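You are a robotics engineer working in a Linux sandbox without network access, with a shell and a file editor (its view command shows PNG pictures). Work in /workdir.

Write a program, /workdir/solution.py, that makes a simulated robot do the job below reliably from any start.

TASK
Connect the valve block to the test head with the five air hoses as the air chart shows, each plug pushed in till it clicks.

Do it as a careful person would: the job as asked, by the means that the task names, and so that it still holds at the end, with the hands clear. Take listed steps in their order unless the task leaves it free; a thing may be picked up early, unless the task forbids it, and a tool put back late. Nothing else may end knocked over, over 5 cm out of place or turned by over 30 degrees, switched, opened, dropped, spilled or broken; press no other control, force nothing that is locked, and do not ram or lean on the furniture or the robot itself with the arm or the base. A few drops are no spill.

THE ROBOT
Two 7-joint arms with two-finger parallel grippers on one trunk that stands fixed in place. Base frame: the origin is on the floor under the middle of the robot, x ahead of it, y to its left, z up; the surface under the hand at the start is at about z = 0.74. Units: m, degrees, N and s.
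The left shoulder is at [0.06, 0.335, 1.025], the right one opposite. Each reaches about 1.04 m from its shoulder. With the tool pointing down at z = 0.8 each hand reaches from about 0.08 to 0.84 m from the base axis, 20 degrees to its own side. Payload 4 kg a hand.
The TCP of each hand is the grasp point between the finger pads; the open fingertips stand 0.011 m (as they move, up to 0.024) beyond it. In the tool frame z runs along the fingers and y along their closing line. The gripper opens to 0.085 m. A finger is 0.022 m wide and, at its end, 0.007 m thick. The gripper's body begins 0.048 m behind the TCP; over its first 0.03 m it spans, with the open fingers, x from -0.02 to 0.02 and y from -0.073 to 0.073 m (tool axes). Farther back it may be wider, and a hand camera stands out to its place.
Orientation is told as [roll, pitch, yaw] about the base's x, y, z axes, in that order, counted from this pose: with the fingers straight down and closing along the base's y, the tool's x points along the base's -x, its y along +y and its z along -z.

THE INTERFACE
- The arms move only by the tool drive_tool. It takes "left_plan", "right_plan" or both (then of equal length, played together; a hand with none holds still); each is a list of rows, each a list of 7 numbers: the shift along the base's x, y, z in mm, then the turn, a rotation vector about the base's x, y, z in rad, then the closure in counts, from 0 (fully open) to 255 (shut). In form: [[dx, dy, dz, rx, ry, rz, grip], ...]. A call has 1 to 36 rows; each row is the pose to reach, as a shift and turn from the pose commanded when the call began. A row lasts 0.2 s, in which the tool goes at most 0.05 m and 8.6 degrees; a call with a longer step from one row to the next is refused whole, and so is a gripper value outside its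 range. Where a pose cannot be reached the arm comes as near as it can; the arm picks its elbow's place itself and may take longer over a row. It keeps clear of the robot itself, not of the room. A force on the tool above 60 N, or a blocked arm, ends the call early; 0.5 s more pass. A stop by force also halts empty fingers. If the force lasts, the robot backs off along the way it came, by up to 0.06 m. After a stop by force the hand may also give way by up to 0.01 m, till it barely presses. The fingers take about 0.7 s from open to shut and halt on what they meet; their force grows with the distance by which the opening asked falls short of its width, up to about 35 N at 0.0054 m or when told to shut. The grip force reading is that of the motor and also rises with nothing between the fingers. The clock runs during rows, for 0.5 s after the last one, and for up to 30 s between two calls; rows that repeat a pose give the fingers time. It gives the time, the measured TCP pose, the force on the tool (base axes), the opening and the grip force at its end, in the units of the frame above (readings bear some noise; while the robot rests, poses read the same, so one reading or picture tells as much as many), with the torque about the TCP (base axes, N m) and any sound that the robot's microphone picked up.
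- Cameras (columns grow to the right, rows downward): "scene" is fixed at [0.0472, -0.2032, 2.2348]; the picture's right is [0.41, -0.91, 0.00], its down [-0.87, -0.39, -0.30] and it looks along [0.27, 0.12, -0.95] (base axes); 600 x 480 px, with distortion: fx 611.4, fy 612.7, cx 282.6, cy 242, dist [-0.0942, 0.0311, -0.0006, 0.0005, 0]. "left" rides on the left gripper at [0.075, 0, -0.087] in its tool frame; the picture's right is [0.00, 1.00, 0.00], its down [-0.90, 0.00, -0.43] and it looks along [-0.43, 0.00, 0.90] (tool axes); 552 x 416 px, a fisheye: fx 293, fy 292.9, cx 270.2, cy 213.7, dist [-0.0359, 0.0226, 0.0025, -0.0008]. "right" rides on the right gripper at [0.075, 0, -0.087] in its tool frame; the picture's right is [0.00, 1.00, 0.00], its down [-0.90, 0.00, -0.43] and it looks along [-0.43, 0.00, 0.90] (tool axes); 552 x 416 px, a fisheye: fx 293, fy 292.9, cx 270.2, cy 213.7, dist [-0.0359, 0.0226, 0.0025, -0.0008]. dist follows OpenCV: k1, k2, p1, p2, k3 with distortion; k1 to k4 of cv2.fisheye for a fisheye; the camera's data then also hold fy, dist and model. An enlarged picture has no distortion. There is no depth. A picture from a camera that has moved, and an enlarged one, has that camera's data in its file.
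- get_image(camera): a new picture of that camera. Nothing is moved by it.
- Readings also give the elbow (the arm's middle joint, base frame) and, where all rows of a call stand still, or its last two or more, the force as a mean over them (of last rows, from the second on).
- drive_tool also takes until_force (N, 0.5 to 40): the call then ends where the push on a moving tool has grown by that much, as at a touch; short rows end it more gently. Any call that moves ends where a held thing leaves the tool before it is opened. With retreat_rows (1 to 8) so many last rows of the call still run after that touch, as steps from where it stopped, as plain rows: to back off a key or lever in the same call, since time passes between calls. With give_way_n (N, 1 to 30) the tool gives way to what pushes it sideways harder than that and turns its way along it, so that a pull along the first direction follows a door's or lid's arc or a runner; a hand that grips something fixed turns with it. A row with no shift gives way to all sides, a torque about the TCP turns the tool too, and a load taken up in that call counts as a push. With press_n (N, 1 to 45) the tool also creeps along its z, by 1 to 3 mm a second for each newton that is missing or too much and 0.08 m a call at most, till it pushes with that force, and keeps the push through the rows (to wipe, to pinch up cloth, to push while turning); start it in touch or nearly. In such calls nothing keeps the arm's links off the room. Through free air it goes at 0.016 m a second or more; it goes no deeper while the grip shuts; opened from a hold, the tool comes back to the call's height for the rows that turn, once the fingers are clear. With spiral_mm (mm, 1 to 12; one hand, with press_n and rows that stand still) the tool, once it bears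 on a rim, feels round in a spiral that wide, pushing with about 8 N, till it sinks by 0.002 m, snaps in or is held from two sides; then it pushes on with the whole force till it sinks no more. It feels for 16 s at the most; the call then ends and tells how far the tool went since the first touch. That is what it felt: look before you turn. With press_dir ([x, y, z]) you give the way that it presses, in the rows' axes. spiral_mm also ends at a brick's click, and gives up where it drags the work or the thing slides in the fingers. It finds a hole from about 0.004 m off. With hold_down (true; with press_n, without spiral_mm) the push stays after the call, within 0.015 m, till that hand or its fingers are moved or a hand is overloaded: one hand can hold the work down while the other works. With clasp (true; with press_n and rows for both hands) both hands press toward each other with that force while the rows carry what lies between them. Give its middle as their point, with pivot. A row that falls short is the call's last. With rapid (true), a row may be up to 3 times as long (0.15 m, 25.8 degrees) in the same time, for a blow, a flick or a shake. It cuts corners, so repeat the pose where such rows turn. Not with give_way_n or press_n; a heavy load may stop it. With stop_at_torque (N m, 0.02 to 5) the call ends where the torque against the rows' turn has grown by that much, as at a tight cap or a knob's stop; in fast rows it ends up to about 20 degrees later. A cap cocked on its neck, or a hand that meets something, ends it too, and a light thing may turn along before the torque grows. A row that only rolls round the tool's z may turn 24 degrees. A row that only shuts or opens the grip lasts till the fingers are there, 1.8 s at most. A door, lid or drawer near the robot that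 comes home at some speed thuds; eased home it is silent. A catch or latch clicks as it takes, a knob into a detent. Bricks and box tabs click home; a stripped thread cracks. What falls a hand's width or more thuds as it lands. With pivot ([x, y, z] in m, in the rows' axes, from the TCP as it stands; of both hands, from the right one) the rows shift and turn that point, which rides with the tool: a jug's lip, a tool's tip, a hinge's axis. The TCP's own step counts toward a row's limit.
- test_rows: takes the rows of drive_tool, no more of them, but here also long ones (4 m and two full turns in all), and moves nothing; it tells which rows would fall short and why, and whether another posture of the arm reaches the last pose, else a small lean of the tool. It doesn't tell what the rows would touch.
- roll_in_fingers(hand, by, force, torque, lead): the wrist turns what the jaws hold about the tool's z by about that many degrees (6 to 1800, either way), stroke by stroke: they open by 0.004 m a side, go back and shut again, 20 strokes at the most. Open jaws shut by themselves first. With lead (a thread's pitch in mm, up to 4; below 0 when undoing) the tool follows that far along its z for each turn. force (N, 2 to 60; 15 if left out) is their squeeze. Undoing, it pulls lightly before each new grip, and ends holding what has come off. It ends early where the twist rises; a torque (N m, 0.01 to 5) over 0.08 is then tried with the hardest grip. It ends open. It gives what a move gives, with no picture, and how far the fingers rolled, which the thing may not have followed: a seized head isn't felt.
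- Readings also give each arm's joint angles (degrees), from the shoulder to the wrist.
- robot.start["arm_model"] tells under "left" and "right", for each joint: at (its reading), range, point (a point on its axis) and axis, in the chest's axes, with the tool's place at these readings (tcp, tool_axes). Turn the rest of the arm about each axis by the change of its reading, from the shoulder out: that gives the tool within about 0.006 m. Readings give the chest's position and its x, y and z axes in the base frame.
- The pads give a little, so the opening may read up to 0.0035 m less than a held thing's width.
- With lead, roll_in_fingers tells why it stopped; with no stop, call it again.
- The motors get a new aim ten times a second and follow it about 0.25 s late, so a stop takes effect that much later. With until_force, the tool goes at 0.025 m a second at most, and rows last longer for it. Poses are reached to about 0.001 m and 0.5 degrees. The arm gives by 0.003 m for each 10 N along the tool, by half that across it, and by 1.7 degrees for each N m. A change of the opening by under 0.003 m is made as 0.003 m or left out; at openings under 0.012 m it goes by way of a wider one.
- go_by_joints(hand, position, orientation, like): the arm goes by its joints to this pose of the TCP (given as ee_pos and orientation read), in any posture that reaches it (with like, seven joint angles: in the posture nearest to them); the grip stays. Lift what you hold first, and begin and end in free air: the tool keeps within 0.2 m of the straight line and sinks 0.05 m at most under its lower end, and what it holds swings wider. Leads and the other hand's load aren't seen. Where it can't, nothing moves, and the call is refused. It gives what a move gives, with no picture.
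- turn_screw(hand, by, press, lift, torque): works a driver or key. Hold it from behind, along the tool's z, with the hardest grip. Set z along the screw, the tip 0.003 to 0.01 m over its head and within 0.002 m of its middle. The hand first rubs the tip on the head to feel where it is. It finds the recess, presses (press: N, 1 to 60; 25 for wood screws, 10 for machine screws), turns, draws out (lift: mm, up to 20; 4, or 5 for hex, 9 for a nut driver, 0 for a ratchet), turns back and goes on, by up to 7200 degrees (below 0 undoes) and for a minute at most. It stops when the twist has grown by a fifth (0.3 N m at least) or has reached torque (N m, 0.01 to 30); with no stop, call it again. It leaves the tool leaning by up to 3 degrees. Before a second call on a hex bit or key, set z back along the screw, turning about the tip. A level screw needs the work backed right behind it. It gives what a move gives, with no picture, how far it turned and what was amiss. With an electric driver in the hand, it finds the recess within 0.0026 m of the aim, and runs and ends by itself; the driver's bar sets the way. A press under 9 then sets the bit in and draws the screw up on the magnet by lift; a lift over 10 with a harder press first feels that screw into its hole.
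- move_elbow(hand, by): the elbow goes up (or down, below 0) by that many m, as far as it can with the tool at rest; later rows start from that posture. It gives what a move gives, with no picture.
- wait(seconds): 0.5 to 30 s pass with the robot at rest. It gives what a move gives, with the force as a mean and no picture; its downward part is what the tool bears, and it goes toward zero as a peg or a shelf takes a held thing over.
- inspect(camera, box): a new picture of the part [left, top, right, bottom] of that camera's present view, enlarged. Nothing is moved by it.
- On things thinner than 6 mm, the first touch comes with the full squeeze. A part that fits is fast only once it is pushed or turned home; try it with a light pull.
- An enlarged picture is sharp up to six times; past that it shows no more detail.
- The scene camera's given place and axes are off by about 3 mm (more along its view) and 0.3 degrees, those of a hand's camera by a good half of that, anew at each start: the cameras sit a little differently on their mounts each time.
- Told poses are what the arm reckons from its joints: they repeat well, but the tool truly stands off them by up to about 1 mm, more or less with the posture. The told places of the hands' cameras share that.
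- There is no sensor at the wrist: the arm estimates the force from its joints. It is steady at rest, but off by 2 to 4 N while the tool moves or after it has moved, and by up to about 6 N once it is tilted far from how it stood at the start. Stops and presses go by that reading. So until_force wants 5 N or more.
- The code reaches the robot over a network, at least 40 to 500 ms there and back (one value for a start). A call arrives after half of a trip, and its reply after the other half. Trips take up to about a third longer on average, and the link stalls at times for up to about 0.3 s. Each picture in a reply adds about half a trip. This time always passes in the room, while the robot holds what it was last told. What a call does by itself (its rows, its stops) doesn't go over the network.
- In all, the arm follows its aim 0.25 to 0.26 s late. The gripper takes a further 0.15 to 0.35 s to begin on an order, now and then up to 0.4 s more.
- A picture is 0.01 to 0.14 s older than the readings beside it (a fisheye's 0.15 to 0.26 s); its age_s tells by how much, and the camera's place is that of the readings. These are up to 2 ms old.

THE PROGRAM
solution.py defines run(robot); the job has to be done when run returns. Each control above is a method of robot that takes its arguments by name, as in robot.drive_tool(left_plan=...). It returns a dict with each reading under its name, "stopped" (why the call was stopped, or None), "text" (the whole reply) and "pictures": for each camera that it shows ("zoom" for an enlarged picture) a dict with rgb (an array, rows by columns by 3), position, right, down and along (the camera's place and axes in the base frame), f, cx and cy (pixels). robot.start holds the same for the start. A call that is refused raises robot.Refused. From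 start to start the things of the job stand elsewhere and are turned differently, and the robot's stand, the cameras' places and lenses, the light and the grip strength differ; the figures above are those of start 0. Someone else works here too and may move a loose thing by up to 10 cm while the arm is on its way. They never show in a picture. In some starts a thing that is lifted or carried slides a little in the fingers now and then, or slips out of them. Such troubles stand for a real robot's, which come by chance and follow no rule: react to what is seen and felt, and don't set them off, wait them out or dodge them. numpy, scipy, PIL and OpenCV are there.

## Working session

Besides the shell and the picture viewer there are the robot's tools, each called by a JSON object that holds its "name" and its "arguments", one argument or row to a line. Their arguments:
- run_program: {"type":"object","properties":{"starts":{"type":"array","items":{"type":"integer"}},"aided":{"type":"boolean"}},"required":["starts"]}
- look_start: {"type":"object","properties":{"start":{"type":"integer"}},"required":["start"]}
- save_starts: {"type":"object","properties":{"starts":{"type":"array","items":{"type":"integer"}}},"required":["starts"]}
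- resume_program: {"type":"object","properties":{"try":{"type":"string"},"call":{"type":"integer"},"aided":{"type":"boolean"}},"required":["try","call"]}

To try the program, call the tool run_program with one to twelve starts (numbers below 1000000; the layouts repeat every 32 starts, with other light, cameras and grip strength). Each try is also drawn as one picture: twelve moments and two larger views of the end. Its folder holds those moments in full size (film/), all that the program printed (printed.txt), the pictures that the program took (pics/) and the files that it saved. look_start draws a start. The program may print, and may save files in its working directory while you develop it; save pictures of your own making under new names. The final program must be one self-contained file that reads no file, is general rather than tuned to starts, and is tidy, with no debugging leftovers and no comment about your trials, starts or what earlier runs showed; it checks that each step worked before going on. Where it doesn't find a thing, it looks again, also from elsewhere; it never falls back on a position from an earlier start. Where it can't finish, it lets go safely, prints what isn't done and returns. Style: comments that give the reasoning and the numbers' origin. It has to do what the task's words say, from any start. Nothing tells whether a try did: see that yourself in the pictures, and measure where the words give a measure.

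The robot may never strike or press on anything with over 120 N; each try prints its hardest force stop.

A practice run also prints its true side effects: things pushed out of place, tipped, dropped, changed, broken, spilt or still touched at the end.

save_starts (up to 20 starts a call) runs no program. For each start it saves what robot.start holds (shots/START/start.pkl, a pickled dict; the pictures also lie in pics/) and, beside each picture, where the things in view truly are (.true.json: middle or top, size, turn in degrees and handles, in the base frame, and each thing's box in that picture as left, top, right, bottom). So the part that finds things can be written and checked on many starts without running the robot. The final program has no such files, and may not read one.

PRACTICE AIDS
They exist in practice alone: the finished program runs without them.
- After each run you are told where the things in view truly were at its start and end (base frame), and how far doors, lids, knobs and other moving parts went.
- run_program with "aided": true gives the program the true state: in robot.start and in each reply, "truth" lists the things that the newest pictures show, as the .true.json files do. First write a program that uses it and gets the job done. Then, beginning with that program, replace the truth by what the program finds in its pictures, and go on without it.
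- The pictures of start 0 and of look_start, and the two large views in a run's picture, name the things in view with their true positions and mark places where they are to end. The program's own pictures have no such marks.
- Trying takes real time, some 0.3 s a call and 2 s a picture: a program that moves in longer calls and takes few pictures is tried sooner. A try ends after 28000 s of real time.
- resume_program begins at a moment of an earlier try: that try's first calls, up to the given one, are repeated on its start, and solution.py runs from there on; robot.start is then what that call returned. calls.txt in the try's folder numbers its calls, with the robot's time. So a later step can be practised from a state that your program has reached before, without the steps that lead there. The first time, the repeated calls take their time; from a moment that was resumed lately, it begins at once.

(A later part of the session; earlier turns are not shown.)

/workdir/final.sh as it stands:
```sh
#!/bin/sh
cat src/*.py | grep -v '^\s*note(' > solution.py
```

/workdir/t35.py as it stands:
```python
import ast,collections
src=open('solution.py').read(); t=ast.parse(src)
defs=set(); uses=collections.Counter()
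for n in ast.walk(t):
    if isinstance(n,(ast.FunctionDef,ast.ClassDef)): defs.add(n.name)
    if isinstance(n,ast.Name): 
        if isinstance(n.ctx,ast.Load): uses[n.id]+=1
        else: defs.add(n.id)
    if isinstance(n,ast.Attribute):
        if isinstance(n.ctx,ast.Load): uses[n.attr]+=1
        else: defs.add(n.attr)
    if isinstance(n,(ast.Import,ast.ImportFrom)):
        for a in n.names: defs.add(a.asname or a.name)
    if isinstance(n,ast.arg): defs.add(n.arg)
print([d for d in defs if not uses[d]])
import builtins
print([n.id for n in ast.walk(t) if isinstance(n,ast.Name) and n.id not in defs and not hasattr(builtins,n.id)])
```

{"name": "run_program", "arguments": {
  "starts": [556,557,558,559,560,561,562,563,564,565],
  "aided": true
}}

```text
start 556: the program ran to its end; ended at 347 s after 170 calls; force stops 0; side effects: none; picture: runs/081_start556/film.png
truly, at the start (base frame, m): blue air hose middle [0.262, -0.111, 0.745]; blue hose plug middle [0.314, 0.167, 0.749], turned 162.0 degrees; blue hose plug middle [0.255, -0.395, 0.748], turned 1.0 degrees; red air hose middle [0.292, -0.032, 0.744]; red hose plug middle [0.282, 0.253, 0.748], turned -180.0 degrees; red hose plug middle [0.294, -0.317, 0.748], turned -1.0 degrees; green air hose middle [0.44, -0.118, 0.744]; green hose plug middle [0.47, 0.165, 0.748], turned 174.0 degrees; green hose plug middle [0.41, -0.402, 0.748], turned -6.0 degrees; yellow air hose middle [0.36, 0.022, 0.744]; yellow hose plug middle [0.328, 0.306, 0.748], turned -174.0 degrees; yellow hose plug middle [0.392, -0.261, 0.748], turned 6.0 degrees; white air hose middle [0.507, 0.026, 0.744]; white hose plug middle [0.555, 0.307, 0.748], turned 170.0 degrees; white hose plug middle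 [0.459, -0.255, 0.748], turned -10.0 degrees; air chart middle [0.726, 0.314, 0.873], turned -88.0 degrees
truly, at the end (base frame, m): blue air hose middle [0.378, -0.011, 0.767]; blue hose plug middle [0.52, 0.08, 0.792], turned 90.0 degrees; blue hose plug middle [0.52, -0.108, 0.792], turned 90.0 degrees; red air hose middle [0.388, 0.006, 0.773]; red hose plug middle [0.52, 0.152, 0.792], turned 90.0 degrees; red hose plug middle [0.52, -0.144, 0.792], turned 90.0 degrees; green air hose middle [0.379, -0.087, 0.766]; green hose plug middle [0.52, 0.008, 0.792], turned 90.0 degrees; green hose plug middle [0.52, -0.18, 0.792], turned 90.0 degrees; yellow air hose middle [0.397, -0.05, 0.765]; yellow hose plug middle [0.52, 0.116, 0.792], turned 90.0 degrees; yellow hose plug middle [0.52, -0.216, 0.792], turned 90.0 degrees; white air hose middle [0.39, -0.102, 0.765]; white hose plug middle [0.52, 0.044, 0.792], turned 90.0 degrees; white hose plug middle [0.52, -0.252, 0.792], turned 90.0 degrees; air chart middle [0.726, 0.314, 0.873], turned -88.0 degrees
All five hoses are connected as the chart shows.
cpu 21.3

start 557: the program ran to its end; ended at 334 s after 168 calls; force stops 0; side effects: none; picture: runs/081_start557/film.png
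truly, at the start (base frame, m): blue air hose middle [0.264, 0.011, 0.744]; blue hose plug middle [0.279, 0.296, 0.748], turned 177.0 degrees; blue hose plug middle [0.248, -0.273, 0.748], turned -3.0 degrees; red air hose middle [0.313, -0.086, 0.744]; red hose plug middle [0.312, 0.199, 0.748], turned 180.0 degrees; red hose plug middle [0.313, -0.371, 0.748], turned 0.0 degrees; green air hose middle [0.432, -0.151, 0.746]; green hose plug middle [0.326, 0.104, 0.75], turned -140.0 degrees; green hose plug middle [0.452, -0.431, 0.748], turned -2.0 degrees; yellow air hose middle [0.477, 0.047, 0.744]; yellow hose plug middle [0.474, 0.332, 0.748], turned -176.0 degrees; yellow hose plug middle [0.47, -0.238, 0.748], turned 0.0 degrees; white air hose middle [0.403, 0.028, 0.744]; white hose plug middle [0.387, 0.313, 0.748], turned -177.0 degrees; white hose plug middle [0.419, -0.257, 0.748], turned 3.0 degrees; air chart middle [0.726, 0.296, 0.873], turned -84.0 degrees
truly, at the end (base frame, m): blue air hose middle [0.378, -0.011, 0.768]; blue hose plug middle [0.52, 0.08, 0.792], turned 90.0 degrees; blue hose plug middle [0.52, -0.108, 0.792], turned 90.0 degrees; red air hose middle [0.389, 0.004, 0.768]; red hose plug middle [0.52, 0.152, 0.792], turned 90.0 degrees; red hose plug middle [0.52, -0.144, 0.792], turned 90.0 degrees; green air hose middle [0.385, -0.093, 0.769]; green hose plug middle [0.52, 0.008, 0.792], turned 90.0 degrees; green hose plug middle [0.52, -0.18, 0.792], turned 90.0 degrees; yellow air hose middle [0.397, -0.05, 0.765]; yellow hose plug middle [0.52, 0.116, 0.792], turned 90.0 degrees; yellow hose plug middle [0.52, -0.216, 0.792], turned 90.0 degrees; white air hose middle [0.389, -0.098, 0.77]; white hose plug middle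 [0.52, 0.044, 0.792], turned 90.0 degrees; white hose plug middle [0.52, -0.252, 0.792], turned 90.0 degrees; air chart middle [0.726, 0.296, 0.873], turned -84.0 degrees
All five hoses are connected as the chart shows.
cpu 25.6

start 558: the program ran to its end; ended at 375 s after 188 calls; force stops 0; side effects: none; picture: runs/081_start558/film.png
truly, at the start (base frame, m): blue air hose middle [0.435, 0.092, 0.746]; blue hose plug middle [0.476, 0.373, 0.748], turned 173.0 degrees; blue hose plug middle [0.353, -0.179, 0.748], turned -24.0 degrees; red air hose middle [0.389, 0.01, 0.744]; red hose plug middle [0.378, 0.294, 0.748], turned 176.0 degrees; red hose plug middle [0.418, -0.272, 0.748], turned 1.0 degrees; green air hose middle [0.535, 0.097, 0.744]; green hose plug middle [0.601, 0.374, 0.748], turned 167.0 degrees; green hose plug middle [0.47, -0.181, 0.748], turned -13.0 degrees; yellow air hose middle [0.606, -0.069, 0.744]; yellow hose plug middle [0.607, 0.216, 0.748], turned 180.0 degrees; yellow hose plug middle [0.606, -0.354, 0.748], turned 0.0 degrees; white air hose middle [0.576, 0.007, 0.744]; white hose plug middle [0.601, 0.291, 0.748], turned 174.0 degrees; white hose plug middle [0.55, -0.276, 0.748], turned -5.0 degrees
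truly, at the end (base frame, m): blue air hose middle [0.479, 0.038, 0.767]; blue hose plug middle [0.62, 0.13, 0.792], turned 90.0 degrees; blue hose plug middle [0.62, -0.058, 0.792], turned 90.0 degrees; red air hose middle [0.488, 0.055, 0.772]; red hose plug middle [0.62, 0.202, 0.792], turned 90.0 degrees; red hose plug middle [0.62, -0.094, 0.792], turned 90.0 degrees; green air hose middle [0.479, -0.036, 0.766]; green hose plug middle [0.62, 0.058, 0.792], turned 90.0 degrees; green hose plug middle [0.62, -0.13, 0.792], turned 90.0 degrees; yellow air hose middle [0.496, 0.0, 0.767]; yellow hose plug middle [0.62, 0.166, 0.792], turned 90.0 degrees; yellow hose plug middle [0.62, -0.166, 0.792], turned 90.0 degrees; white air hose middle [0.491, -0.053, 0.764]; white hose plug middle [0.62, 0.094, 0.792], turned 90.0 degrees; white hose plug middle [0.62, -0.202, 0.792], turned 90.0 degrees; air chart middle [0.849, 0.231, 0.873], turned -97.0 degrees
All five hoses are connected as the chart shows.
cpu 18.3

start 559: the program ran to its end; ended at 487 s after 204 calls; force stops 0; side effects: none; picture: runs/081_start559/film.png
truly, at the start (base frame, m): blue air hose middle [0.327, 0.012, 0.746]; blue hose plug middle [0.361, 0.294, 0.748], turned 173.0 degrees; blue hose plug middle [0.264, -0.264, 0.748], turned -22.0 degrees; red air hose middle [0.305, -0.068, 0.744]; red hose plug middle [0.31, 0.216, 0.748], turned 176.0 degrees; red hose plug middle [0.313, -0.352, 0.748], turned -3.0 degrees; green air hose middle [0.472, 0.067, 0.744]; green hose plug middle [0.447, 0.35, 0.748], turned -177.0 degrees; green hose plug middle [0.476, -0.217, 0.748], turned -7.0 degrees; yellow air hose middle [0.456, -0.076, 0.746]; yellow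 hose plug middle [0.525, 0.2, 0.748], turned 168.0 degrees; yellow hose plug middle [0.388, -0.353, 0.748], turned -11.0 degrees; white air hose middle [0.499, -0.056, 0.745]; white hose plug middle [0.442, 0.222, 0.748], turned 17.0 degrees; white hose plug middle [0.548, -0.336, 0.749], turned -167.0 degrees; air chart middle [0.688, 0.335, 0.873], turned -72.0 degrees
truly, at the end (base frame, m): blue air hose middle [0.383, -0.036, 0.766]; blue hose plug middle [0.52, 0.08, 0.792], turned 90.0 degrees; blue hose plug middle [0.52, -0.108, 0.792], turned 90.0 degrees; red air hose middle [0.395, -0.019, 0.77]; red hose plug middle [0.52, 0.152, 0.792], turned 90.0 degrees; red hose plug middle [0.52, -0.144, 0.792], turned 90.0 degrees; green air hose middle [0.385, -0.062, 0.769]; green hose plug middle [0.52, 0.008, 0.792], turned 90.0 degrees; green hose plug middle [0.52, -0.18, 0.792], turned 90.0 degrees; yellow air hose middle [0.398, -0.051, 0.763]; yellow hose plug middle [0.52, 0.116, 0.792], turned 90.0 degrees; yellow hose plug middle [0.52, -0.216, 0.792], turned 90.0 degrees; white air hose middle [0.393, -0.1, 0.771]; white hose plug middle [0.52, 0.044, 0.792], turned -90.0 degrees; white hose plug middle [0.52, -0.252, 0.792], turned -90.0 degrees; air chart middle [0.688, 0.335, 0.873], turned -72.0 degrees
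Trying again: the left fingers shut on 18.5 mm
All five hoses are connected as the chart shows.
cpu 33.9

start 560: the program ran to its end; ended at 424 s after 192 calls; force stops 0; side effects: none; picture: runs/081_start560/film.png
truly, at the start (base frame, m): blue air hose middle [0.363, -0.121, 0.744]; blue hose plug middle [0.348, 0.163, 0.748], turned -177.0 degrees; blue hose plug middle [0.378, -0.406, 0.748], turned 3.0 degrees; red air hose middle [0.384, -0.056, 0.744]; red hose plug middle [0.358, 0.227, 0.748], turned -175.0 degrees; red hose plug middle [0.41, -0.34, 0.748], turned 5.0 degrees; green air hose middle [0.506, -0.229, 0.748]; green hose plug middle [0.438, 0.046, 0.748], turned -162.0 degrees; green hose plug middle [0.586, -0.501, 0.748], turned 19.0 degrees; yellow air hose middle [0.478, -0.087, 0.745]; yellow hose plug middle [0.463, 0.195, 0.748], turned 175.0 degrees; yellow hose plug middle [0.523, -0.366, 0.748], turned 7.0 degrees; white air hose middle [0.503, -0.16, 0.746]; white hose plug middle [0.553, 0.119, 0.748], turned 178.0 degrees; white hose plug middle [0.443, -0.439, 0.748], turned -9.0 degrees; air chart middle [0.853, 0.188, 0.873], turned -85.0 degrees
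truly, at the end (base frame, m): blue air hose middle [0.479, -0.112, 0.768]; blue hose plug middle [0.62, -0.02, 0.792], turned 90.0 degrees; blue hose plug middle [0.62, -0.208, 0.792], turned 90.0 degrees; red air hose middle [0.488, -0.095, 0.773]; red hose plug middle [0.62, 0.052, 0.792], turned 90.0 degrees; red hose plug middle [0.62, -0.244, 0.792], turned 90.0 degrees; green air hose middle [0.479, -0.193, 0.769]; green hose plug middle [0.62, -0.092, 0.792], turned -90.0 degrees; green hose plug middle [0.62, -0.28, 0.792], turned -89.0 degrees; yellow air hose middle [0.498, -0.161, 0.766]; yellow hose plug middle [0.62, 0.016, 0.792], turned 90.0 degrees; yellow hose plug middle [0.62, -0.316, 0.792], turned 91.0 degrees; white air hose middle [0.492, -0.198, 0.769]; white hose plug middle [0.62, -0.056, 0.792], turned 90.0 degrees; white hose plug middle [0.62, -0.352, 0.792], turned 90.0 degrees; air chart middle [0.853, 0.188, 0.873], turned -85.0 degrees
All five hoses are connected as the chart shows.
cpu 39.3

start 561: the program ran to its end; ended at 460 s after 195 calls; force stops 0; side effects: none; picture: runs/081_start561/film.png
truly, at the start (base frame, m): blue air hose middle [0.417, -0.196, 0.749]; blue hose plug middle [0.627, -0.033, 0.748], turned 110.0 degrees; blue hose plug middle [0.342, -0.445, 0.748], turned 8.0 degrees; red air hose middle [0.269, -0.041, 0.744]; red hose plug middle [0.29, 0.243, 0.748], turned 175.0 degrees; red hose plug middle [0.254, -0.326, 0.748], turned -4.0 degrees; green air hose middle [0.33, 0.033, 0.744]; green hose plug middle [0.315, 0.318, 0.748], turned -178.0 degrees; green hose plug middle [0.364, -0.249, 0.748], turned 12.0 degrees; yellow air hose middle [0.418, 0.037, 0.744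]; yellow hose plug middle [0.367, 0.317, 0.748], turned -170.0 degrees; yellow hose plug middle [0.468, -0.244, 0.748], turned 10.0 degrees; white air hose middle [0.483, -0.103, 0.744]; white hose plug middle [0.471, 0.182, 0.748], turned -178.0 degrees; white hose plug middle [0.495, -0.388, 0.748], turned 2.0 degrees; air chart middle [0.764, 0.323, 0.873], turned -103.0 degrees
truly, at the end (base frame, m): blue air hose middle [0.384, -0.047, 0.772]; blue hose plug middle [0.52, 0.08, 0.792], turned 90.0 degrees; blue hose plug middle [0.52, -0.108, 0.792], turned 91.0 degrees; red air hose middle [0.395, -0.008, 0.769]; red hose plug middle [0.52, 0.152, 0.792], turned 90.0 degrees; red hose plug middle [0.52, -0.144, 0.792], turned 90.0 degrees; green air hose middle [0.38, -0.087, 0.765]; green hose plug middle [0.52, 0.008, 0.792], turned 90.0 degrees; green hose plug middle [0.52, -0.18, 0.792], turned 90.0 degrees; yellow air hose middle [0.397, -0.045, 0.764]; yellow hose plug middle [0.52, 0.116, 0.792], turned 90.0 degrees; yellow hose plug middle [0.52, -0.216, 0.792], turned 90.0 degrees; white air hose middle [0.394, -0.085, 0.765]; white hose plug middle [0.52, 0.044, 0.792], turned 90.0 degrees; white hose plug middle [0.52, -0.252, 0.792], turned 90.0 degrees
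Trying again: the right fingers shut on 18.4 mm
All five hoses are connected as the chart shows.
cpu 44.7

start 562: the program ran to its end; ended at 344 s after 159 calls; force stops 0; side effects: none; picture: runs/081_start562/film.png
truly, at the start (base frame, m): blue air hose middle [0.328, -0.066, 0.744]; blue hose plug middle [0.32, 0.219, 0.748], turned -179.0 degrees; blue hose plug middle [0.336, -0.351, 0.748], turned 2.0 degrees; red air hose middle [0.372, -0.24, 0.744]; red hose plug middle [0.336, 0.042, 0.748], turned -174.0 degrees; red hose plug middle [0.4, -0.524, 0.748], turned 5.0 degrees; green air hose middle [0.359, -0.164, 0.746]; green hose plug middle [0.346, 0.119, 0.748], turned -172.0 degrees; green hose plug middle [0.348, -0.449, 0.748], turned 1.0 degrees; yellow air hose middle [0.45, -0.252, 0.747]; yellow hose plug middle [0.354, 0.015, 0.752], turned -159.0 degrees; yellow hose plug middle [0.516, -0.528, 0.749], turned 12.0 degrees; white air hose middle [0.415, -0.11, 0.744]; white hose plug middle [0.4, 0.175, 0.748], turned -177.0 degrees; white hose plug middle [0.43, -0.395, 0.748], turned 3.0 degrees
truly, at the end (base frame, m): blue air hose middle [0.378, -0.109, 0.77]; blue hose plug middle [0.52, -0.02, 0.792], turned 90.0 degrees; blue hose plug middle [0.52, -0.208, 0.792], turned 90.0 degrees; red air hose middle [0.391, -0.107, 0.768]; red hose plug middle [0.52, 0.052, 0.792], turned 90.0 degrees; red hose plug middle [0.52, -0.244, 0.792], turned 90.0 degrees; green air hose middle [0.382, -0.156, 0.769]; green hose plug middle [0.52, -0.092, 0.792], turned 89.0 degrees; green hose plug middle [0.52, -0.28, 0.792], turned 90.0 degrees; yellow air hose middle [0.396, -0.15, 0.766]; yellow hose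 plug middle [0.52, 0.016, 0.792], turned 90.0 degrees; yellow hose plug middle [0.52, -0.316, 0.792], turned 89.0 degrees; white air hose middle [0.391, -0.203, 0.765]; white hose plug middle [0.52, -0.056, 0.792], turned 90.0 degrees; white hose plug middle [0.52, -0.352, 0.792], turned 90.0 degrees; air chart middle [0.758, 0.087, 0.873], turned -95.0 degrees
All five hoses are connected as the chart shows.
cpu 19.5

start 563: the program ran to its end; ended at 508 s after 229 calls; force stops 0; side effects: none; picture: runs/081_start563/film.png
truly, at the start (base frame, m): blue air hose middle [0.336, 0.061, 0.744]; blue hose plug middle [0.387, 0.341, 0.748], turned 170.0 degrees; blue hose plug middle [0.286, -0.22, 0.748], turned -10.0 degrees; red air hose middle [0.461, -0.146, 0.746]; red hose plug middle [0.518, 0.129, 0.748], turned 180.0 degrees; red hose plug middle [0.373, -0.415, 0.748], turned -12.0 degrees; green air hose middle [0.496, -0.074, 0.747]; green hose plug middle [0.486, 0.211, 0.748], turned -174.0 degrees; green hose plug middle [0.5, -0.359, 0.748], turned 0.0 degrees; yellow air hose middle [0.399, -0.121, 0.745]; yellow hose plug middle [0.384, 0.163, 0.748], turned -175.0 degrees; yellow hose plug middle [0.418, -0.405, 0.748], turned 6.0 degrees; white air hose middle [0.463, -0.06, 0.744]; white hose plug middle [0.425, 0.221, 0.748], turned -179.0 degrees; white hose plug middle [0.534, -0.335, 0.748], turned 14.0 degrees; air chart middle [0.726, 0.262, 0.873], turned -73.0 degrees
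truly, at the end (base frame, m): blue air hose middle [0.379, -0.034, 0.769]; blue hose plug middle [0.52, 0.08, 0.792], turned 90.0 degrees; blue hose plug middle [0.52, -0.108, 0.792], turned 91.0 degrees; red air hose middle [0.395, 0.002, 0.765]; red hose plug middle [0.52, 0.152, 0.792], turned 90.0 degrees; red hose plug middle [0.52, -0.144, 0.792], turned 90.0 degrees; green air hose middle [0.396, -0.062, 0.77]; green hose plug middle [0.52, 0.008, 0.792], turned 89.0 degrees; green hose plug middle [0.52, -0.18, 0.792], turned 91.0 degrees; yellow air hose middle [0.401, -0.059, 0.769]; yellow hose plug middle [0.52, 0.116, 0.792], turned 91.0 degrees; yellow hose plug middle [0.52, -0.216, 0.792], turned 90.0 degrees; white air hose middle [0.398, -0.081, 0.765]; white hose plug middle [0.52, 0.044, 0.792], turned 90.0 degrees; white hose plug middle [0.52, -0.252, 0.792], turned 90.0 degrees; air chart middle [0.726, 0.262, 0.873], turned -73.0 degrees
All five hoses are connected as the chart shows.
cpu 35.7

start 564: the program ran to its end; ended at 324 s after 164 calls; force stops 0; side effects: none; picture: runs/081_start564/film.png
truly, at the start (base frame, m): blue air hose middle [0.349, -0.218, 0.744]; blue hose plug middle [0.338, 0.067, 0.748], turned -178.0 degrees; blue hose plug middle [0.359, -0.503, 0.748], turned 2.0 degrees; red air hose middle [0.407, -0.046, 0.746]; red hose plug middle [0.458, 0.233, 0.748], turned 176.0 degrees; red hose plug middle [0.371, -0.327, 0.748], turned 2.0 degrees; green air hose middle [0.417, -0.167, 0.744]; green hose plug middle [0.414, 0.118, 0.748], turned 177.0 degrees; green hose plug middle [0.408, -0.451, 0.748], turned -5.0 degrees; yellow air hose middle [0.522, -0.07, 0.744];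 yellow hose plug middle [0.537, 0.215, 0.748], turned 178.0 degrees; yellow hose plug middle [0.507, -0.354, 0.748], turned -3.0 degrees; white air hose middle [0.47, -0.129, 0.744]; white hose plug middle [0.52, 0.148, 0.748], turned 158.0 degrees; white hose plug middle [0.467, -0.413, 0.748], turned 1.0 degrees; air chart middle [0.851, 0.079, 0.873], turned -94.0 degrees
truly, at the end (base frame, m): blue air hose middle [0.435, -0.142, 0.764]; blue hose plug middle [0.57, -0.02, 0.792], turned 90.0 degrees; blue hose plug middle [0.57, -0.208, 0.792], turned 91.0 degrees; red air hose middle [0.448, -0.123, 0.769]; red hose plug middle [0.57, 0.052, 0.792], turned 90.0 degrees; red hose plug middle [0.57, -0.244, 0.792], turned 90.0 degrees; green air hose middle [0.428, -0.184, 0.767]; green hose plug middle [0.57, -0.092, 0.792], turned 89.0 degrees; green hose plug middle [0.57, -0.28, 0.792], turned 90.0 degrees; yellow air hose middle [0.447, -0.148, 0.765]; yellow hose plug middle [0.57, 0.016, 0.792], turned 90.0 degrees; yellow hose plug middle [0.57, -0.316, 0.792], turned 90.0 degrees; white air hose middle [0.443, -0.185, 0.766]; white hose plug middle [0.57, -0.056, 0.792], turned 90.0 degrees; white hose plug middle [0.57, -0.352, 0.792], turned 90.0 degrees
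Trying again: stopped in row 3 (left hand): the held thing left the tool; the commanded pose is now the measured one
All five hoses are connected as the chart shows.
cpu 15.9

start 565: the program ran to its end; ended at 421 s after 202 calls; force stops 0; side effects: none; picture: runs/081_start565/film.png
truly, at the start (base frame, m): blue air hose middle [0.29, 0.182, 0.744]; blue hose plug middle [0.287, 0.467, 0.748], turned -179.0 degrees; blue hose plug middle [0.294, -0.103, 0.748], turned 1.0 degrees; red air hose middle [0.434, -0.014, 0.746]; red hose plug middle [0.486, 0.266, 0.748], turned 172.0 degrees; red hose plug middle [0.404, -0.297, 0.748], turned -2.0 degrees; green air hose middle [0.368, 0.173, 0.744]; green hose plug middle [0.364, 0.458, 0.748], turned 178.0 degrees; green hose plug middle [0.376, -0.111, 0.748], turned 1.0 degrees; yellow air hose middle [0.367, 0.041, 0.746]; yellow hose plug middle [0.427, 0.318, 0.748], turned 161.0 degrees; yellow hose plug middle [0.342, -0.242, 0.748], turned -4.0 degrees; white air hose middle [0.45, 0.099, 0.744]; white hose plug middle [0.452, 0.382, 0.748], turned 170.0 degrees; white hose plug middle [0.467, -0.184, 0.748], turned 0.0 degrees
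truly, at the end (base frame, m): blue air hose middle [0.378, 0.088, 0.77]; blue hose plug middle [0.52, 0.18, 0.792], turned 90.0 degrees; blue hose plug middle [0.52, -0.008, 0.792], turned 90.0 degrees; red air hose middle [0.391, 0.103, 0.766]; red hose plug middle [0.52, 0.252, 0.792], turned 91.0 degrees; red hose plug middle [0.52, -0.044, 0.792], turned 90.0 degrees; green air hose middle [0.378, 0.015, 0.768]; green hose plug middle [0.52, 0.108, 0.792], turned 90.0 degrees; green hose plug middle [0.52, -0.08, 0.792], turned 90.0 degrees; yellow air hose middle [0.396, 0.05, 0.769]; yellow hose plug middle [0.52, 0.216, 0.792], turned 90.0 degrees; yellow hose plug middle [0.52, -0.116, 0.792], turned 90.0 degrees; white air hose middle [0.39, -0.002, 0.765]; white hose plug middle [0.52, 0.144, 0.792], turned 90.0 degrees; white hose plug middle [0.52, -0.152, 0.792], turned 90.0 degrees; air chart middle [0.719, 0.434, 0.873], turned -79.0 degrees
All five hoses are connected as the chart shows.
cpu 39.7
```

{"name": "run_program", "arguments": {
  "starts": [566,567,568,569,570,571,572,573,574,575],
  "aided": true
}}

```text
start 566: the program ran to its end; ended at 403 s after 189 calls; force stops 0; side effects: none; picture: runs/082_start566/film.png
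truly, at the start (base frame, m): blue air hose middle [0.258, -0.022, 0.744]; blue hose plug middle [0.254, 0.263, 0.748], turned -179.0 degrees; blue hose plug middle [0.262, -0.307, 0.748], turned 1.0 degrees; red air hose middle [0.446, 0.044, 0.748]; red hose plug middle [0.365, 0.317, 0.748], turned -163.0 degrees; red hose plug middle [0.506, -0.234, 0.748], turned 8.0 degrees; green air hose middle [0.407, 0.05, 0.744]; green hose plug middle [0.47, 0.327, 0.748], turned 172.0 degrees; green hose plug middle [0.35, -0.228, 0.748], turned -7.0 degrees; yellow air hose middle [0.522, -0.098, 0.744]; yellow hose plug middle [0.506, 0.186, 0.748], turned -177.0 degrees; yellow hose plug middle [0.538, -0.383, 0.748], turned 3.0 degrees; white air hose middle [0.476, -0.071, 0.744]; white hose plug middle [0.466, 0.212, 0.748], turned -171.0 degrees; white hose plug middle [0.477, -0.355, 0.748], turned 6.0 degrees; air chart middle [0.721, 0.194, 0.873], turned -84.0 degrees
truly, at the end (base frame, m): blue air hose middle [0.378, -0.01, 0.771]; blue hose plug middle [0.52, 0.08, 0.792], turned 90.0 degrees; blue hose plug middle [0.52, -0.108, 0.792], turned 90.0 degrees; red air hose middle [0.393, -0.012, 0.77]; red hose plug middle [0.52, 0.152, 0.792], turned 90.0 degrees; red hose plug middle [0.52, -0.144, 0.792], turned 90.0 degrees; green air hose middle [0.382, -0.061, 0.766]; green hose plug middle [0.52, 0.008, 0.792], turned 89.0 degrees; green hose plug middle [0.52, -0.18, 0.792], turned 90.0 degrees; yellow air hose middle [0.398, -0.054, 0.764]; yellow hose plug middle [0.52, 0.116, 0.792], turned 90.0 degrees; yellow hose plug middle [0.52, -0.216, 0.792], turned 90.0 degrees; white air hose middle [0.396, -0.084, 0.765]; white hose plug middle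 [0.52, 0.044, 0.792], turned 90.0 degrees; white hose plug middle [0.52, -0.252, 0.792], turned 90.0 degrees; air chart middle [0.721, 0.194, 0.873], turned -84.0 degrees
All five hoses are connected as the chart shows.
cpu 34.6

start 567: the program ran to its end; ended at 393 s after 193 calls; force stops 0; side effects: none; picture: runs/082_start567/film.png
truly, at the start (base frame, m): blue air hose middle [0.258, -0.04, 0.744]; blue hose plug middle [0.254, 0.245, 0.748], turned -179.0 degrees; blue hose plug middle [0.261, -0.325, 0.748], turned 1.0 degrees; red air hose middle [0.424, -0.145, 0.745]; red hose plug middle [0.51, 0.125, 0.748], turned 165.0 degrees; red hose plug middle [0.366, -0.421, 0.748], turned 0.0 degrees; green air hose middle [0.326, -0.013, 0.744]; green hose plug middle [0.302, 0.271, 0.748], turned -175.0 degrees; green hose plug middle [0.348, -0.297, 0.748], turned 4.0 degrees; yellow air hose middle [0.457, -0.031, 0.746]; yellow hose plug middle [0.377, 0.241, 0.748], turned -161.0 degrees; yellow hose plug middle [0.506, -0.311, 0.748], turned 6.0 degrees; white air hose middle [0.446, -0.044, 0.744]; white hose plug middle [0.449, 0.24, 0.748], turned -173.0 degrees; white hose plug middle [0.428, -0.328, 0.748], turned -3.0 degrees; air chart middle [0.744, 0.239, 0.873], turned -75.0 degrees
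truly, at the end (base frame, m): blue air hose middle [0.378, -0.014, 0.767]; blue hose plug middle [0.52, 0.08, 0.792], turned 90.0 degrees; blue hose plug middle [0.52, -0.108, 0.792], turned 90.0 degrees; red air hose middle [0.39, 0.004, 0.765]; red hose plug middle [0.52, 0.152, 0.792], turned 90.0 degrees; red hose plug middle [0.52, -0.144, 0.792], turned 90.0 degrees; green air hose middle [0.378, -0.082, 0.769]; green hose plug middle [0.52, 0.008, 0.792], turned 90.0 degrees; green hose plug middle [0.52, -0.18, 0.792], turned 90.0 degrees; yellow air hose middle [0.397, -0.05, 0.765]; yellow hose plug middle [0.52, 0.116, 0.792], turned 90.0 degrees; yellow hose plug middle [0.52, -0.216, 0.792], turned 90.0 degrees; white air hose middle [0.39, -0.104, 0.767]; white hose plug middle [0.52, 0.044, 0.792], turned 90.0 degrees; white hose plug middle [0.52, -0.252, 0.792], turned 90.0 degrees; air chart middle [0.744, 0.239, 0.873], turned -75.0 degrees
Trying again: stopped in row 5 (right hand): the force on the tool changed by as much as was asked; the commanded pose now lies on the row's line, as far along as the tool got
All five hoses are connected as the chart shows.
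cpu 27.4

start 568: the program ran to its end; ended at 429 s after 209 calls; force stops 0; side effects: none; picture: runs/082_start568/film.png
truly, at the start (base frame, m): blue air hose middle [0.291, -0.146, 0.744]; blue hose plug middle [0.295, 0.139, 0.748], turned 179.0 degrees; blue hose plug middle [0.286, -0.431, 0.748], turned -1.0 degrees; red air hose middle [0.332, -0.112, 0.744]; red hose plug middle [0.336, 0.173, 0.748], turned 179.0 degrees; red hose plug middle [0.327, -0.397, 0.748], turned -1.0 degrees; green air hose middle [0.404, 0.051, 0.744]; green hose plug middle [0.449, 0.332, 0.748], turned 173.0 degrees; green hose plug middle [0.356, -0.229, 0.748], turned -9.0 degrees; yellow air hose middle [0.501, 0.03, 0.744]; yellow hose plug middle [0.501, 0.315, 0.748], turned 180.0 degrees; yellow hose plug middle [0.5, -0.255, 0.748], turned 0.0 degrees; white air hose middle [0.402, 0.06, 0.746]; white hose plug middle [0.367, 0.342, 0.748], turned -180.0 degrees; white hose plug middle [0.443, -0.222, 0.748], turned 9.0 degrees; air chart middle [0.773, 0.273, 0.873], turned -103.0 degrees
truly, at the end (base frame, m): blue air hose middle [0.378, -0.016, 0.768]; blue hose plug middle [0.52, 0.08, 0.792], turned 90.0 degrees; blue hose plug middle [0.52, -0.108, 0.792], turned 90.0 degrees; red air hose middle [0.388, 0.005, 0.773]; red hose plug middle [0.52, 0.152, 0.792], turned 90.0 degrees; red hose plug middle [0.52, -0.144, 0.792], turned 90.0 degrees; green air hose middle [0.379, -0.086, 0.767]; green hose plug middle [0.52, 0.008, 0.792], turned 90.0 degrees; green hose plug middle [0.52, -0.18, 0.792], turned 90.0 degrees; yellow air hose middle [0.396, -0.05, 0.767]; yellow hose plug middle [0.52, 0.116, 0.792], turned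 90.0 degrees; yellow hose plug middle [0.52, -0.216, 0.792], turned 90.0 degrees; white air hose middle [0.39, -0.103, 0.766]; white hose plug middle [0.52, 0.044, 0.792], turned 90.0 degrees; white hose plug middle [0.52, -0.252, 0.792], turned 89.0 degrees
Trying again: stopped in row 4 (left hand): the force on the tool changed by as much as was asked; the commanded pose now lies on the row's line, as far along as the tool got
Trying again: stopped in row 4 (left hand): the force on the tool changed by as much as was asked; the commanded pose now lies on the row's line, as far along as the tool got
All five hoses are connected as the chart shows.
cpu 25.1

start 569: the program ran to its end; ended at 366 s after 174 calls; force stops 0; side effects: none; picture: runs/082_start569/film.png
truly, at the start (base frame, m): blue air hose middle [0.319, -0.195, 0.744]; blue hose plug middle [0.333, 0.089, 0.748], turned 177.0 degrees; blue hose plug middle [0.305, -0.48, 0.748], turned -3.0 degrees; red air hose middle [0.501, -0.276, 0.745]; red hose plug middle [0.529, 0.007, 0.748], turned 168.0 degrees; red hose plug middle [0.485, -0.56, 0.748], turned -3.0 degrees; green air hose middle [0.383, -0.122, 0.744]; green hose plug middle [0.38, 0.163, 0.748], turned -179.0 degrees; green hose plug middle [0.386, -0.407, 0.748], turned 1.0 degrees; yellow air hose middle [0.553, -0.065, 0.747]; yellow hose plug middle [0.53, 0.214, 0.748], turned -164.0 degrees; yellow hose plug middle [0.516, -0.345, 0.748], turned -10.0 degrees; white air hose middle [0.547, -0.171, 0.744]; white hose plug middle [0.5, 0.108, 0.748], turned -178.0 degrees; white hose plug middle [0.577, -0.452, 0.748], turned -3.0 degrees; air chart middle [0.729, 0.2, 0.873], turned -74.0 degrees
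truly, at the end (base frame, m): blue air hose middle [0.428, -0.112, 0.77]; blue hose plug middle [0.57, -0.02, 0.792], turned 90.0 degrees; blue hose plug middle [0.57, -0.208, 0.792], turned 90.0 degrees; red air hose middle [0.44, -0.096, 0.768]; red hose plug middle [0.57, 0.052, 0.792], turned 90.0 degrees; red hose plug middle [0.57, -0.244, 0.792], turned 90.0 degrees; green air hose middle [0.429, -0.182, 0.767]; green hose plug middle [0.57, -0.092, 0.792], turned 90.0 degrees; green hose plug middle [0.57, -0.28, 0.792], turned 90.0 degrees; yellow air hose middle [0.446, -0.15, 0.766]; yellow hose plug middle [0.57, 0.016, 0.792], turned 91.0 degrees; yellow hose plug middle [0.57, -0.316, 0.792], turned 89.0 degrees; white air hose middle [0.44, -0.203, 0.766]; white hose plug middle [0.57, -0.056, 0.792], turned 90.0 degrees; white hose plug middle [0.57, -0.352, 0.792], turned 90.0 degrees; air chart middle [0.729, 0.2, 0.873], turned -74.0 degrees
All five hoses are connected as the chart shows.
cpu 19.7

start 570: the program ran to its end; ended at 453 s after 214 calls; force stops 0; side effects: none; picture: runs/082_start570/film.png
truly, at the start (base frame, m): blue air hose middle [0.402, 0.016, 0.744]; blue hose plug middle [0.435, 0.299, 0.748], turned 173.0 degrees; blue hose plug middle [0.37, -0.267, 0.748], turned -7.0 degrees; red air hose middle [0.517, 0.048, 0.744]; red hose plug middle [0.522, 0.333, 0.748], turned -178.0 degrees; red hose plug middle [0.516, -0.236, 0.748], turned -1.0 degrees; green air hose middle [0.528, 0.043, 0.746]; green hose plug middle [0.474, 0.323, 0.748], turned -171.0 degrees; green hose plug middle [0.586, -0.236, 0.748], turned 12.0 degrees; yellow air hose middle [0.574, -0.152, 0.744]; yellow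 hose plug middle [0.57, 0.133, 0.748], turned -174.0 degrees; yellow hose plug middle [0.562, -0.437, 0.748], turned -3.0 degrees; white air hose middle [0.6, -0.002, 0.744]; white hose plug middle [0.588, 0.283, 0.748], turned -177.0 degrees; white hose plug middle [0.612, -0.287, 0.748], turned 3.0 degrees; air chart middle [0.82, 0.224, 0.873], turned -70.0 degrees
truly, at the end (base frame, m): blue air hose middle [0.478, -0.015, 0.769]; blue hose plug middle [0.62, 0.08, 0.792], turned 90.0 degrees; blue hose plug middle [0.62, -0.108, 0.792], turned 90.0 degrees; red air hose middle [0.491, -0.006, 0.768]; red hose plug middle [0.62, 0.152, 0.792], turned 90.0 degrees; red hose plug middle [0.62, -0.144, 0.792], turned 90.0 degrees; green air hose middle [0.485, -0.052, 0.769]; green hose plug middle [0.62, 0.008, 0.792], turned 90.0 degrees; green hose plug middle [0.62, -0.18, 0.792], turned 90.0 degrees; yellow air hose middle [0.496, -0.051, 0.767]; yellow hose plug middle [0.62, 0.116, 0.792], turned 90.0 degrees; yellow hose plug middle [0.62, -0.216, 0.792], turned 90.0 degrees; white air hose middle [0.491, -0.098, 0.764]; white hose plug middle [0.62, 0.044, 0.792], turned 90.0 degrees; white hose plug middle [0.62, -0.252, 0.792], turned 90.0 degrees; air chart middle [0.82, 0.224, 0.873], turned -70.0 degrees
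All five hoses are connected as the chart shows.
cpu 37.9

start 571: the program ran to its end; ended at 372 s after 150 calls; force stops 0; side effects: none; picture: runs/082_start571/film.png
truly, at the start (base frame, m): blue air hose middle [0.314, -0.116, 0.744]; blue hose plug middle [0.306, 0.168, 0.748], turned -178.0 degrees; blue hose plug middle [0.322, -0.401, 0.748], turned 2.0 degrees; red air hose middle [0.363, -0.138, 0.744]; red hose plug middle [0.35, 0.147, 0.748], turned -177.0 degrees; red hose plug middle [0.375, -0.423, 0.748], turned 3.0 degrees; green air hose middle [0.466, -0.047, 0.744]; green hose plug middle [0.44, 0.236, 0.748], turned -177.0 degrees; green hose plug middle [0.524, -0.325, 0.748], turned 14.0 degrees; yellow air hose middle [0.432, -0.125, 0.744]; yellow hose plug middle [0.432, 0.16, 0.748], turned 180.0 degrees; yellow hose plug middle [0.432, -0.41, 0.748], turned 0.0 degrees; white air hose middle [0.474, -0.123, 0.746]; white hose plug middle [0.496, 0.16, 0.748], turned 177.0 degrees; white hose plug middle [0.47, -0.407, 0.748], turned 5.0 degrees; air chart middle [0.802, 0.187, 0.873], turned -92.0 degrees
truly, at the end (base frame, m): blue air hose middle [0.428, -0.059, 0.77]; blue hose plug middle [0.57, 0.03, 0.792], turned 90.0 degrees; blue hose plug middle [0.57, -0.158, 0.792], turned 90.0 degrees; red air hose middle [0.439, -0.045, 0.77]; red hose plug middle [0.57, 0.102, 0.792], turned 90.0 degrees; red hose plug middle [0.57, -0.194, 0.792], turned 90.0 degrees; green air hose middle [0.43, -0.123, 0.765]; green hose plug middle [0.57, -0.042, 0.792], turned 89.0 degrees; green hose plug middle [0.57, -0.23, 0.792], turned 90.0 degrees; yellow air hose middle [0.449, -0.111, 0.766];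 yellow hose plug middle [0.57, 0.066, 0.792], turned 90.0 degrees; yellow hose plug middle [0.57, -0.266, 0.792], turned 90.0 degrees; white air hose middle [0.441, -0.14, 0.768]; white hose plug middle [0.57, -0.006, 0.792], turned 90.0 degrees; white hose plug middle [0.57, -0.302, 0.792], turned 90.0 degrees; air chart middle [0.802, 0.187, 0.873], turned -92.0 degrees
All five hoses are connected as the chart shows.
cpu 16.0

start 572: the program ran to its end; ended at 365 s after 174 calls; force stops 0; side effects: none; picture: runs/082_start572/film.png
truly, at the start (base frame, m): blue air hose middle [0.306, 0.004, 0.744]; blue hose plug middle [0.31, 0.289, 0.748], turned 179.0 degrees; blue hose plug middle [0.301, -0.281, 0.748], turned -1.0 degrees; red air hose middle [0.364, 0.074, 0.744]; red hose plug middle [0.352, 0.359, 0.748], turned -178.0 degrees; red hose plug middle [0.377, -0.211, 0.748], turned 3.0 degrees; green air hose middle [0.397, 0.012, 0.744]; green hose plug middle [0.38, 0.296, 0.748], turned -177.0 degrees; green hose plug middle [0.415, -0.273, 0.748], turned 3.0 degrees; yellow air hose middle [0.544, 0.139, 0.746]; yellow hose plug middle [0.541, 0.423, 0.748], turned -178.0 degrees; yellow hose plug middle [0.529, -0.145, 0.748], turned -7.0 degrees; white air hose middle [0.524, 0.059, 0.744]; white hose plug middle [0.556, 0.342, 0.748], turned 178.0 degrees; white hose plug middle [0.496, -0.224, 0.748], turned -6.0 degrees; air chart middle [0.765, 0.265, 0.873], turned -92.0 degrees
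truly, at the end (base frame, m): blue air hose middle [0.428, 0.041, 0.769]; blue hose plug middle [0.57, 0.13, 0.792], turned 90.0 degrees; blue hose plug middle [0.57, -0.058, 0.792], turned 90.0 degrees; red air hose middle [0.439, 0.055, 0.769]; red hose plug middle [0.57, 0.202, 0.792], turned 90.0 degrees; red hose plug middle [0.57, -0.094, 0.792], turned 90.0 degrees; green air hose middle [0.429, -0.035, 0.767]; green hose plug middle [0.57, 0.058, 0.792], turned 90.0 degrees; green hose plug middle [0.57, -0.13, 0.792], turned 90.0 degrees; yellow air hose middle [0.447, 0.0, 0.765]; yellow hose plug middle [0.57, 0.166, 0.792], turned 90.0 degrees; yellow hose plug middle [0.57, -0.166, 0.792], turned 90.0 degrees; white air hose middle [0.44, -0.054, 0.765]; white hose plug middle [0.57, 0.094, 0.792], turned 90.0 degrees; white hose plug middle [0.57, -0.202, 0.792], turned 90.0 degrees; air chart middle [0.765, 0.265, 0.873], turned -92.0 degrees
All five hoses are connected as the chart shows.
cpu 18.8

start 573: the program ran to its end; ended at 486 s after 196 calls; force stops 0; side effects: none; picture: runs/082_start573/film.png
truly, at the start (base frame, m): blue air hose middle [0.342, -0.018, 0.744]; blue hose plug middle [0.346, 0.267, 0.748], turned 179.0 degrees; blue hose plug middle [0.338, -0.303, 0.748], turned -1.0 degrees; red air hose middle [0.402, -0.179, 0.744]; red hose plug middle [0.367, 0.104, 0.748], turned -173.0 degrees; red hose plug middle [0.438, -0.462, 0.748], turned 7.0 degrees; green air hose middle [0.465, 0.016, 0.746]; green hose plug middle [0.47, 0.296, 0.748], turned 169.0 degrees; green hose plug middle [0.54, -0.253, 0.748], turned 26.0 degrees; yellow air hose middle [0.561, -0.096, 0.744]; yellow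 hose plug middle [0.54, 0.188, 0.748], turned -176.0 degrees; yellow hose plug middle [0.582, -0.381, 0.748], turned 4.0 degrees; white air hose middle [0.522, -0.164, 0.744]; white hose plug middle [0.49, 0.117, 0.748], turned -166.0 degrees; white hose plug middle [0.532, -0.449, 0.748], turned 5.0 degrees
truly, at the end (base frame, m): blue air hose middle [0.428, -0.064, 0.768]; blue hose plug middle [0.57, 0.03, 0.792], turned 90.0 degrees; blue hose plug middle [0.57, -0.158, 0.792], turned 90.0 degrees; red air hose middle [0.438, -0.044, 0.774]; red hose plug middle [0.57, 0.102, 0.792], turned 90.0 degrees; red hose plug middle [0.57, -0.194, 0.792], turned 90.0 degrees; green air hose middle [0.428, -0.132, 0.767]; green hose plug middle [0.57, -0.042, 0.792], turned 89.0 degrees; green hose plug middle [0.57, -0.23, 0.792], turned 91.0 degrees; yellow air hose middle [0.446, -0.106, 0.767]; yellow hose plug middle [0.57, 0.066, 0.792], turned 90.0 degrees; yellow hose plug middle [0.57, -0.266, 0.792], turned 90.0 degrees; white air hose middle [0.445, -0.139, 0.764]; white hose plug middle [0.57, -0.006, 0.792], turned 90.0 degrees; white hose plug middle [0.57, -0.302, 0.792], turned 90.0 degrees; air chart middle [0.823, 0.196, 0.873], turned -78.0 degrees
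All five hoses are connected as the chart shows.
cpu 32.2

start 574: the program ran to its end; ended at 353 s after 173 calls; force stops 0; side effects: none; picture: runs/082_start574/film.png
truly, at the start (base frame, m): blue air hose middle [0.382, -0.028, 0.746]; blue hose plug middle [0.433, 0.252, 0.748], turned 169.0 degrees; blue hose plug middle [0.328, -0.308, 0.748], turned -11.0 degrees; red air hose middle [0.381, -0.233, 0.744]; red hose plug middle [0.315, 0.042, 0.748], turned -164.0 degrees; red hose plug middle [0.385, -0.513, 0.748], turned -10.0 degrees; green air hose middle [0.493, -0.223, 0.744]; green hose plug middle [0.526, 0.06, 0.748], turned 174.0 degrees; green hose plug middle [0.461, -0.506, 0.748], turned -7.0 degrees; yellow air hose middle [0.539, -0.08, 0.744]; yellow hose plug middle [0.57, 0.203, 0.748], turned 174.0 degrees; yellow hose plug middle [0.509, -0.364, 0.748], turned -6.0 degrees; white air hose middle [0.44, -0.156, 0.744]; white hose plug middle [0.474, 0.127, 0.748], turned 172.0 degrees; white hose plug middle [0.444, -0.439, 0.748], turned 11.0 degrees
truly, at the end (base frame, m): blue air hose middle [0.429, -0.12, 0.765]; blue hose plug middle [0.57, -0.02, 0.792], turned 90.0 degrees; blue hose plug middle [0.57, -0.208, 0.792], turned 90.0 degrees; red air hose middle [0.439, -0.099, 0.771]; red hose plug middle [0.57, 0.052, 0.792], turned 90.0 degrees; red hose plug middle [0.57, -0.244, 0.792], turned 90.0 degrees; green air hose middle [0.434, -0.205, 0.765]; green hose plug middle [0.57, -0.092, 0.792], turned 90.0 degrees; green hose plug middle [0.57, -0.28, 0.792], turned 91.0 degrees; yellow air hose middle [0.447, -0.147, 0.767]; yellow hose plug middle [0.57, 0.016, 0.792], turned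 90.0 degrees; yellow hose plug middle [0.57, -0.316, 0.792], turned 90.0 degrees; white air hose middle [0.438, -0.203, 0.774]; white hose plug middle [0.57, -0.056, 0.792], turned 90.0 degrees; white hose plug middle [0.57, -0.352, 0.792], turned 90.0 degrees; air chart middle [0.786, 0.172, 0.873], turned -78.0 degrees
All five hoses are connected as the chart shows.
cpu 16.8

start 575: the program ran to its end; ended at 392 s after 185 calls; force stops 0; side effects: none; picture: runs/082_start575/film.png
truly, at the start (base frame, m): blue air hose middle [0.284, 0.022, 0.744]; blue hose plug middle [0.309, 0.306, 0.748], turned 175.0 degrees; blue hose plug middle [0.26, -0.262, 0.748], turned -5.0 degrees; red air hose middle [0.303, -0.085, 0.744]; red hose plug middle [0.323, 0.199, 0.748], turned 176.0 degrees; red hose plug middle [0.282, -0.369, 0.748], turned -4.0 degrees; green air hose middle [0.355, -0.072, 0.744]; green hose plug middle [0.361, 0.213, 0.748], turned 179.0 degrees; green hose plug middle [0.349, -0.357, 0.748], turned -1.0 degrees; yellow air hose middle [0.501, -0.13, 0.745]; yellow hose plug middle [0.452, 0.15, 0.748], turned -164.0 degrees; yellow hose plug middle [0.538, -0.413, 0.748], turned 8.0 degrees; white air hose middle [0.466, 0.06, 0.744]; white hose plug middle [0.51, 0.342, 0.748], turned 171.0 degrees; white hose plug middle [0.424, -0.221, 0.748], turned -9.0 degrees; air chart middle [0.779, 0.276, 0.873], turned -87.0 degrees
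truly, at the end (base frame, m): blue air hose middle [0.378, -0.015, 0.767]; blue hose plug middle [0.52, 0.08, 0.792], turned 90.0 degrees; blue hose plug middle [0.52, -0.108, 0.792], turned 90.0 degrees; red air hose middle [0.388, 0.005, 0.774]; red hose plug middle [0.52, 0.152, 0.792], turned 90.0 degrees; red hose plug middle [0.52, -0.144, 0.792], turned 90.0 degrees; green air hose middle [0.378, -0.085, 0.768]; green hose plug middle [0.52, 0.008, 0.792], turned 90.0 degrees; green hose plug middle [0.52, -0.18, 0.792], turned 90.0 degrees; yellow air hose middle [0.397, -0.055, 0.766]; yellow hose plug middle [0.52, 0.116, 0.792], turned 90.0 degrees; yellow hose plug middle [0.52, -0.216, 0.792], turned 90.0 degrees; white air hose middle [0.395, -0.088, 0.764]; white hose plug middle [0.52, 0.044, 0.792], turned 90.0 degrees; white hose plug middle [0.52, -0.252, 0.792], turned 90.0 degrees
Trying again: the right fingers shut on 4.7 mm
All five hoses are connected as the chart shows.
cpu 30.3
```

```bash
cd /workdir && grep -l " grip " runs/08[012]*/notes.txt; ./final.sh && python3 -c "import solution" && python3 t35.py; awk 'length>120' solution.py; grep -n "note(\|true_hold\|truth\|open(\|pickle" solution.py; grep -n -i "start [0-9]\|trial\|earlier run\|debug\|TODO" solution.py; wc -l solution.py; python3 -m pyflakes solution.py 2>&1 | head; cp solution.py solution_final_v3.py; grep -n "#" solution.py | grep -i "seen\b\|observed\|tried\|test\b\|runs\?\b" | cut -c1-150
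```

```text
runs/080_start552/notes.txt
runs/082_start574/notes.txt
['_', '__init__']
['refusal', 'trouble', 'trouble', 'trouble', 'trouble', 'refusal', 'trouble']
1991 solution.py
python3.13: No module named pyflakes
179:    # Seen from above and in front, a coupler's blob lies about 8 mm behind its mouth.
276:        # Of five lines, each a fifth of a bar's length below the last, seen at a slant.
548:            # Seen from the robot's side, the raised hose behind a seated plug lies over this cell.
973:            # A hidden plug lies straight on from where its hose is last seen.
1443:        self.checked = False                            # whether all ten were then seen to be home
1446:        self.tried = defaultdict(list)                  # colour: where its hose was gripped to be moved
1451:        self.reached_for = set()                        # hoses that were tried in vain as they lie among loops
1463:            # It may run into a joint's end on the way, less so with the wrist in the middle of its turn.
1520:        # Between its ports the test head is blue and the valve block bare aluminium.
1865:            # The pads keep it centred and straight from side to side. Its tilt counts only if the tip was seen.
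```

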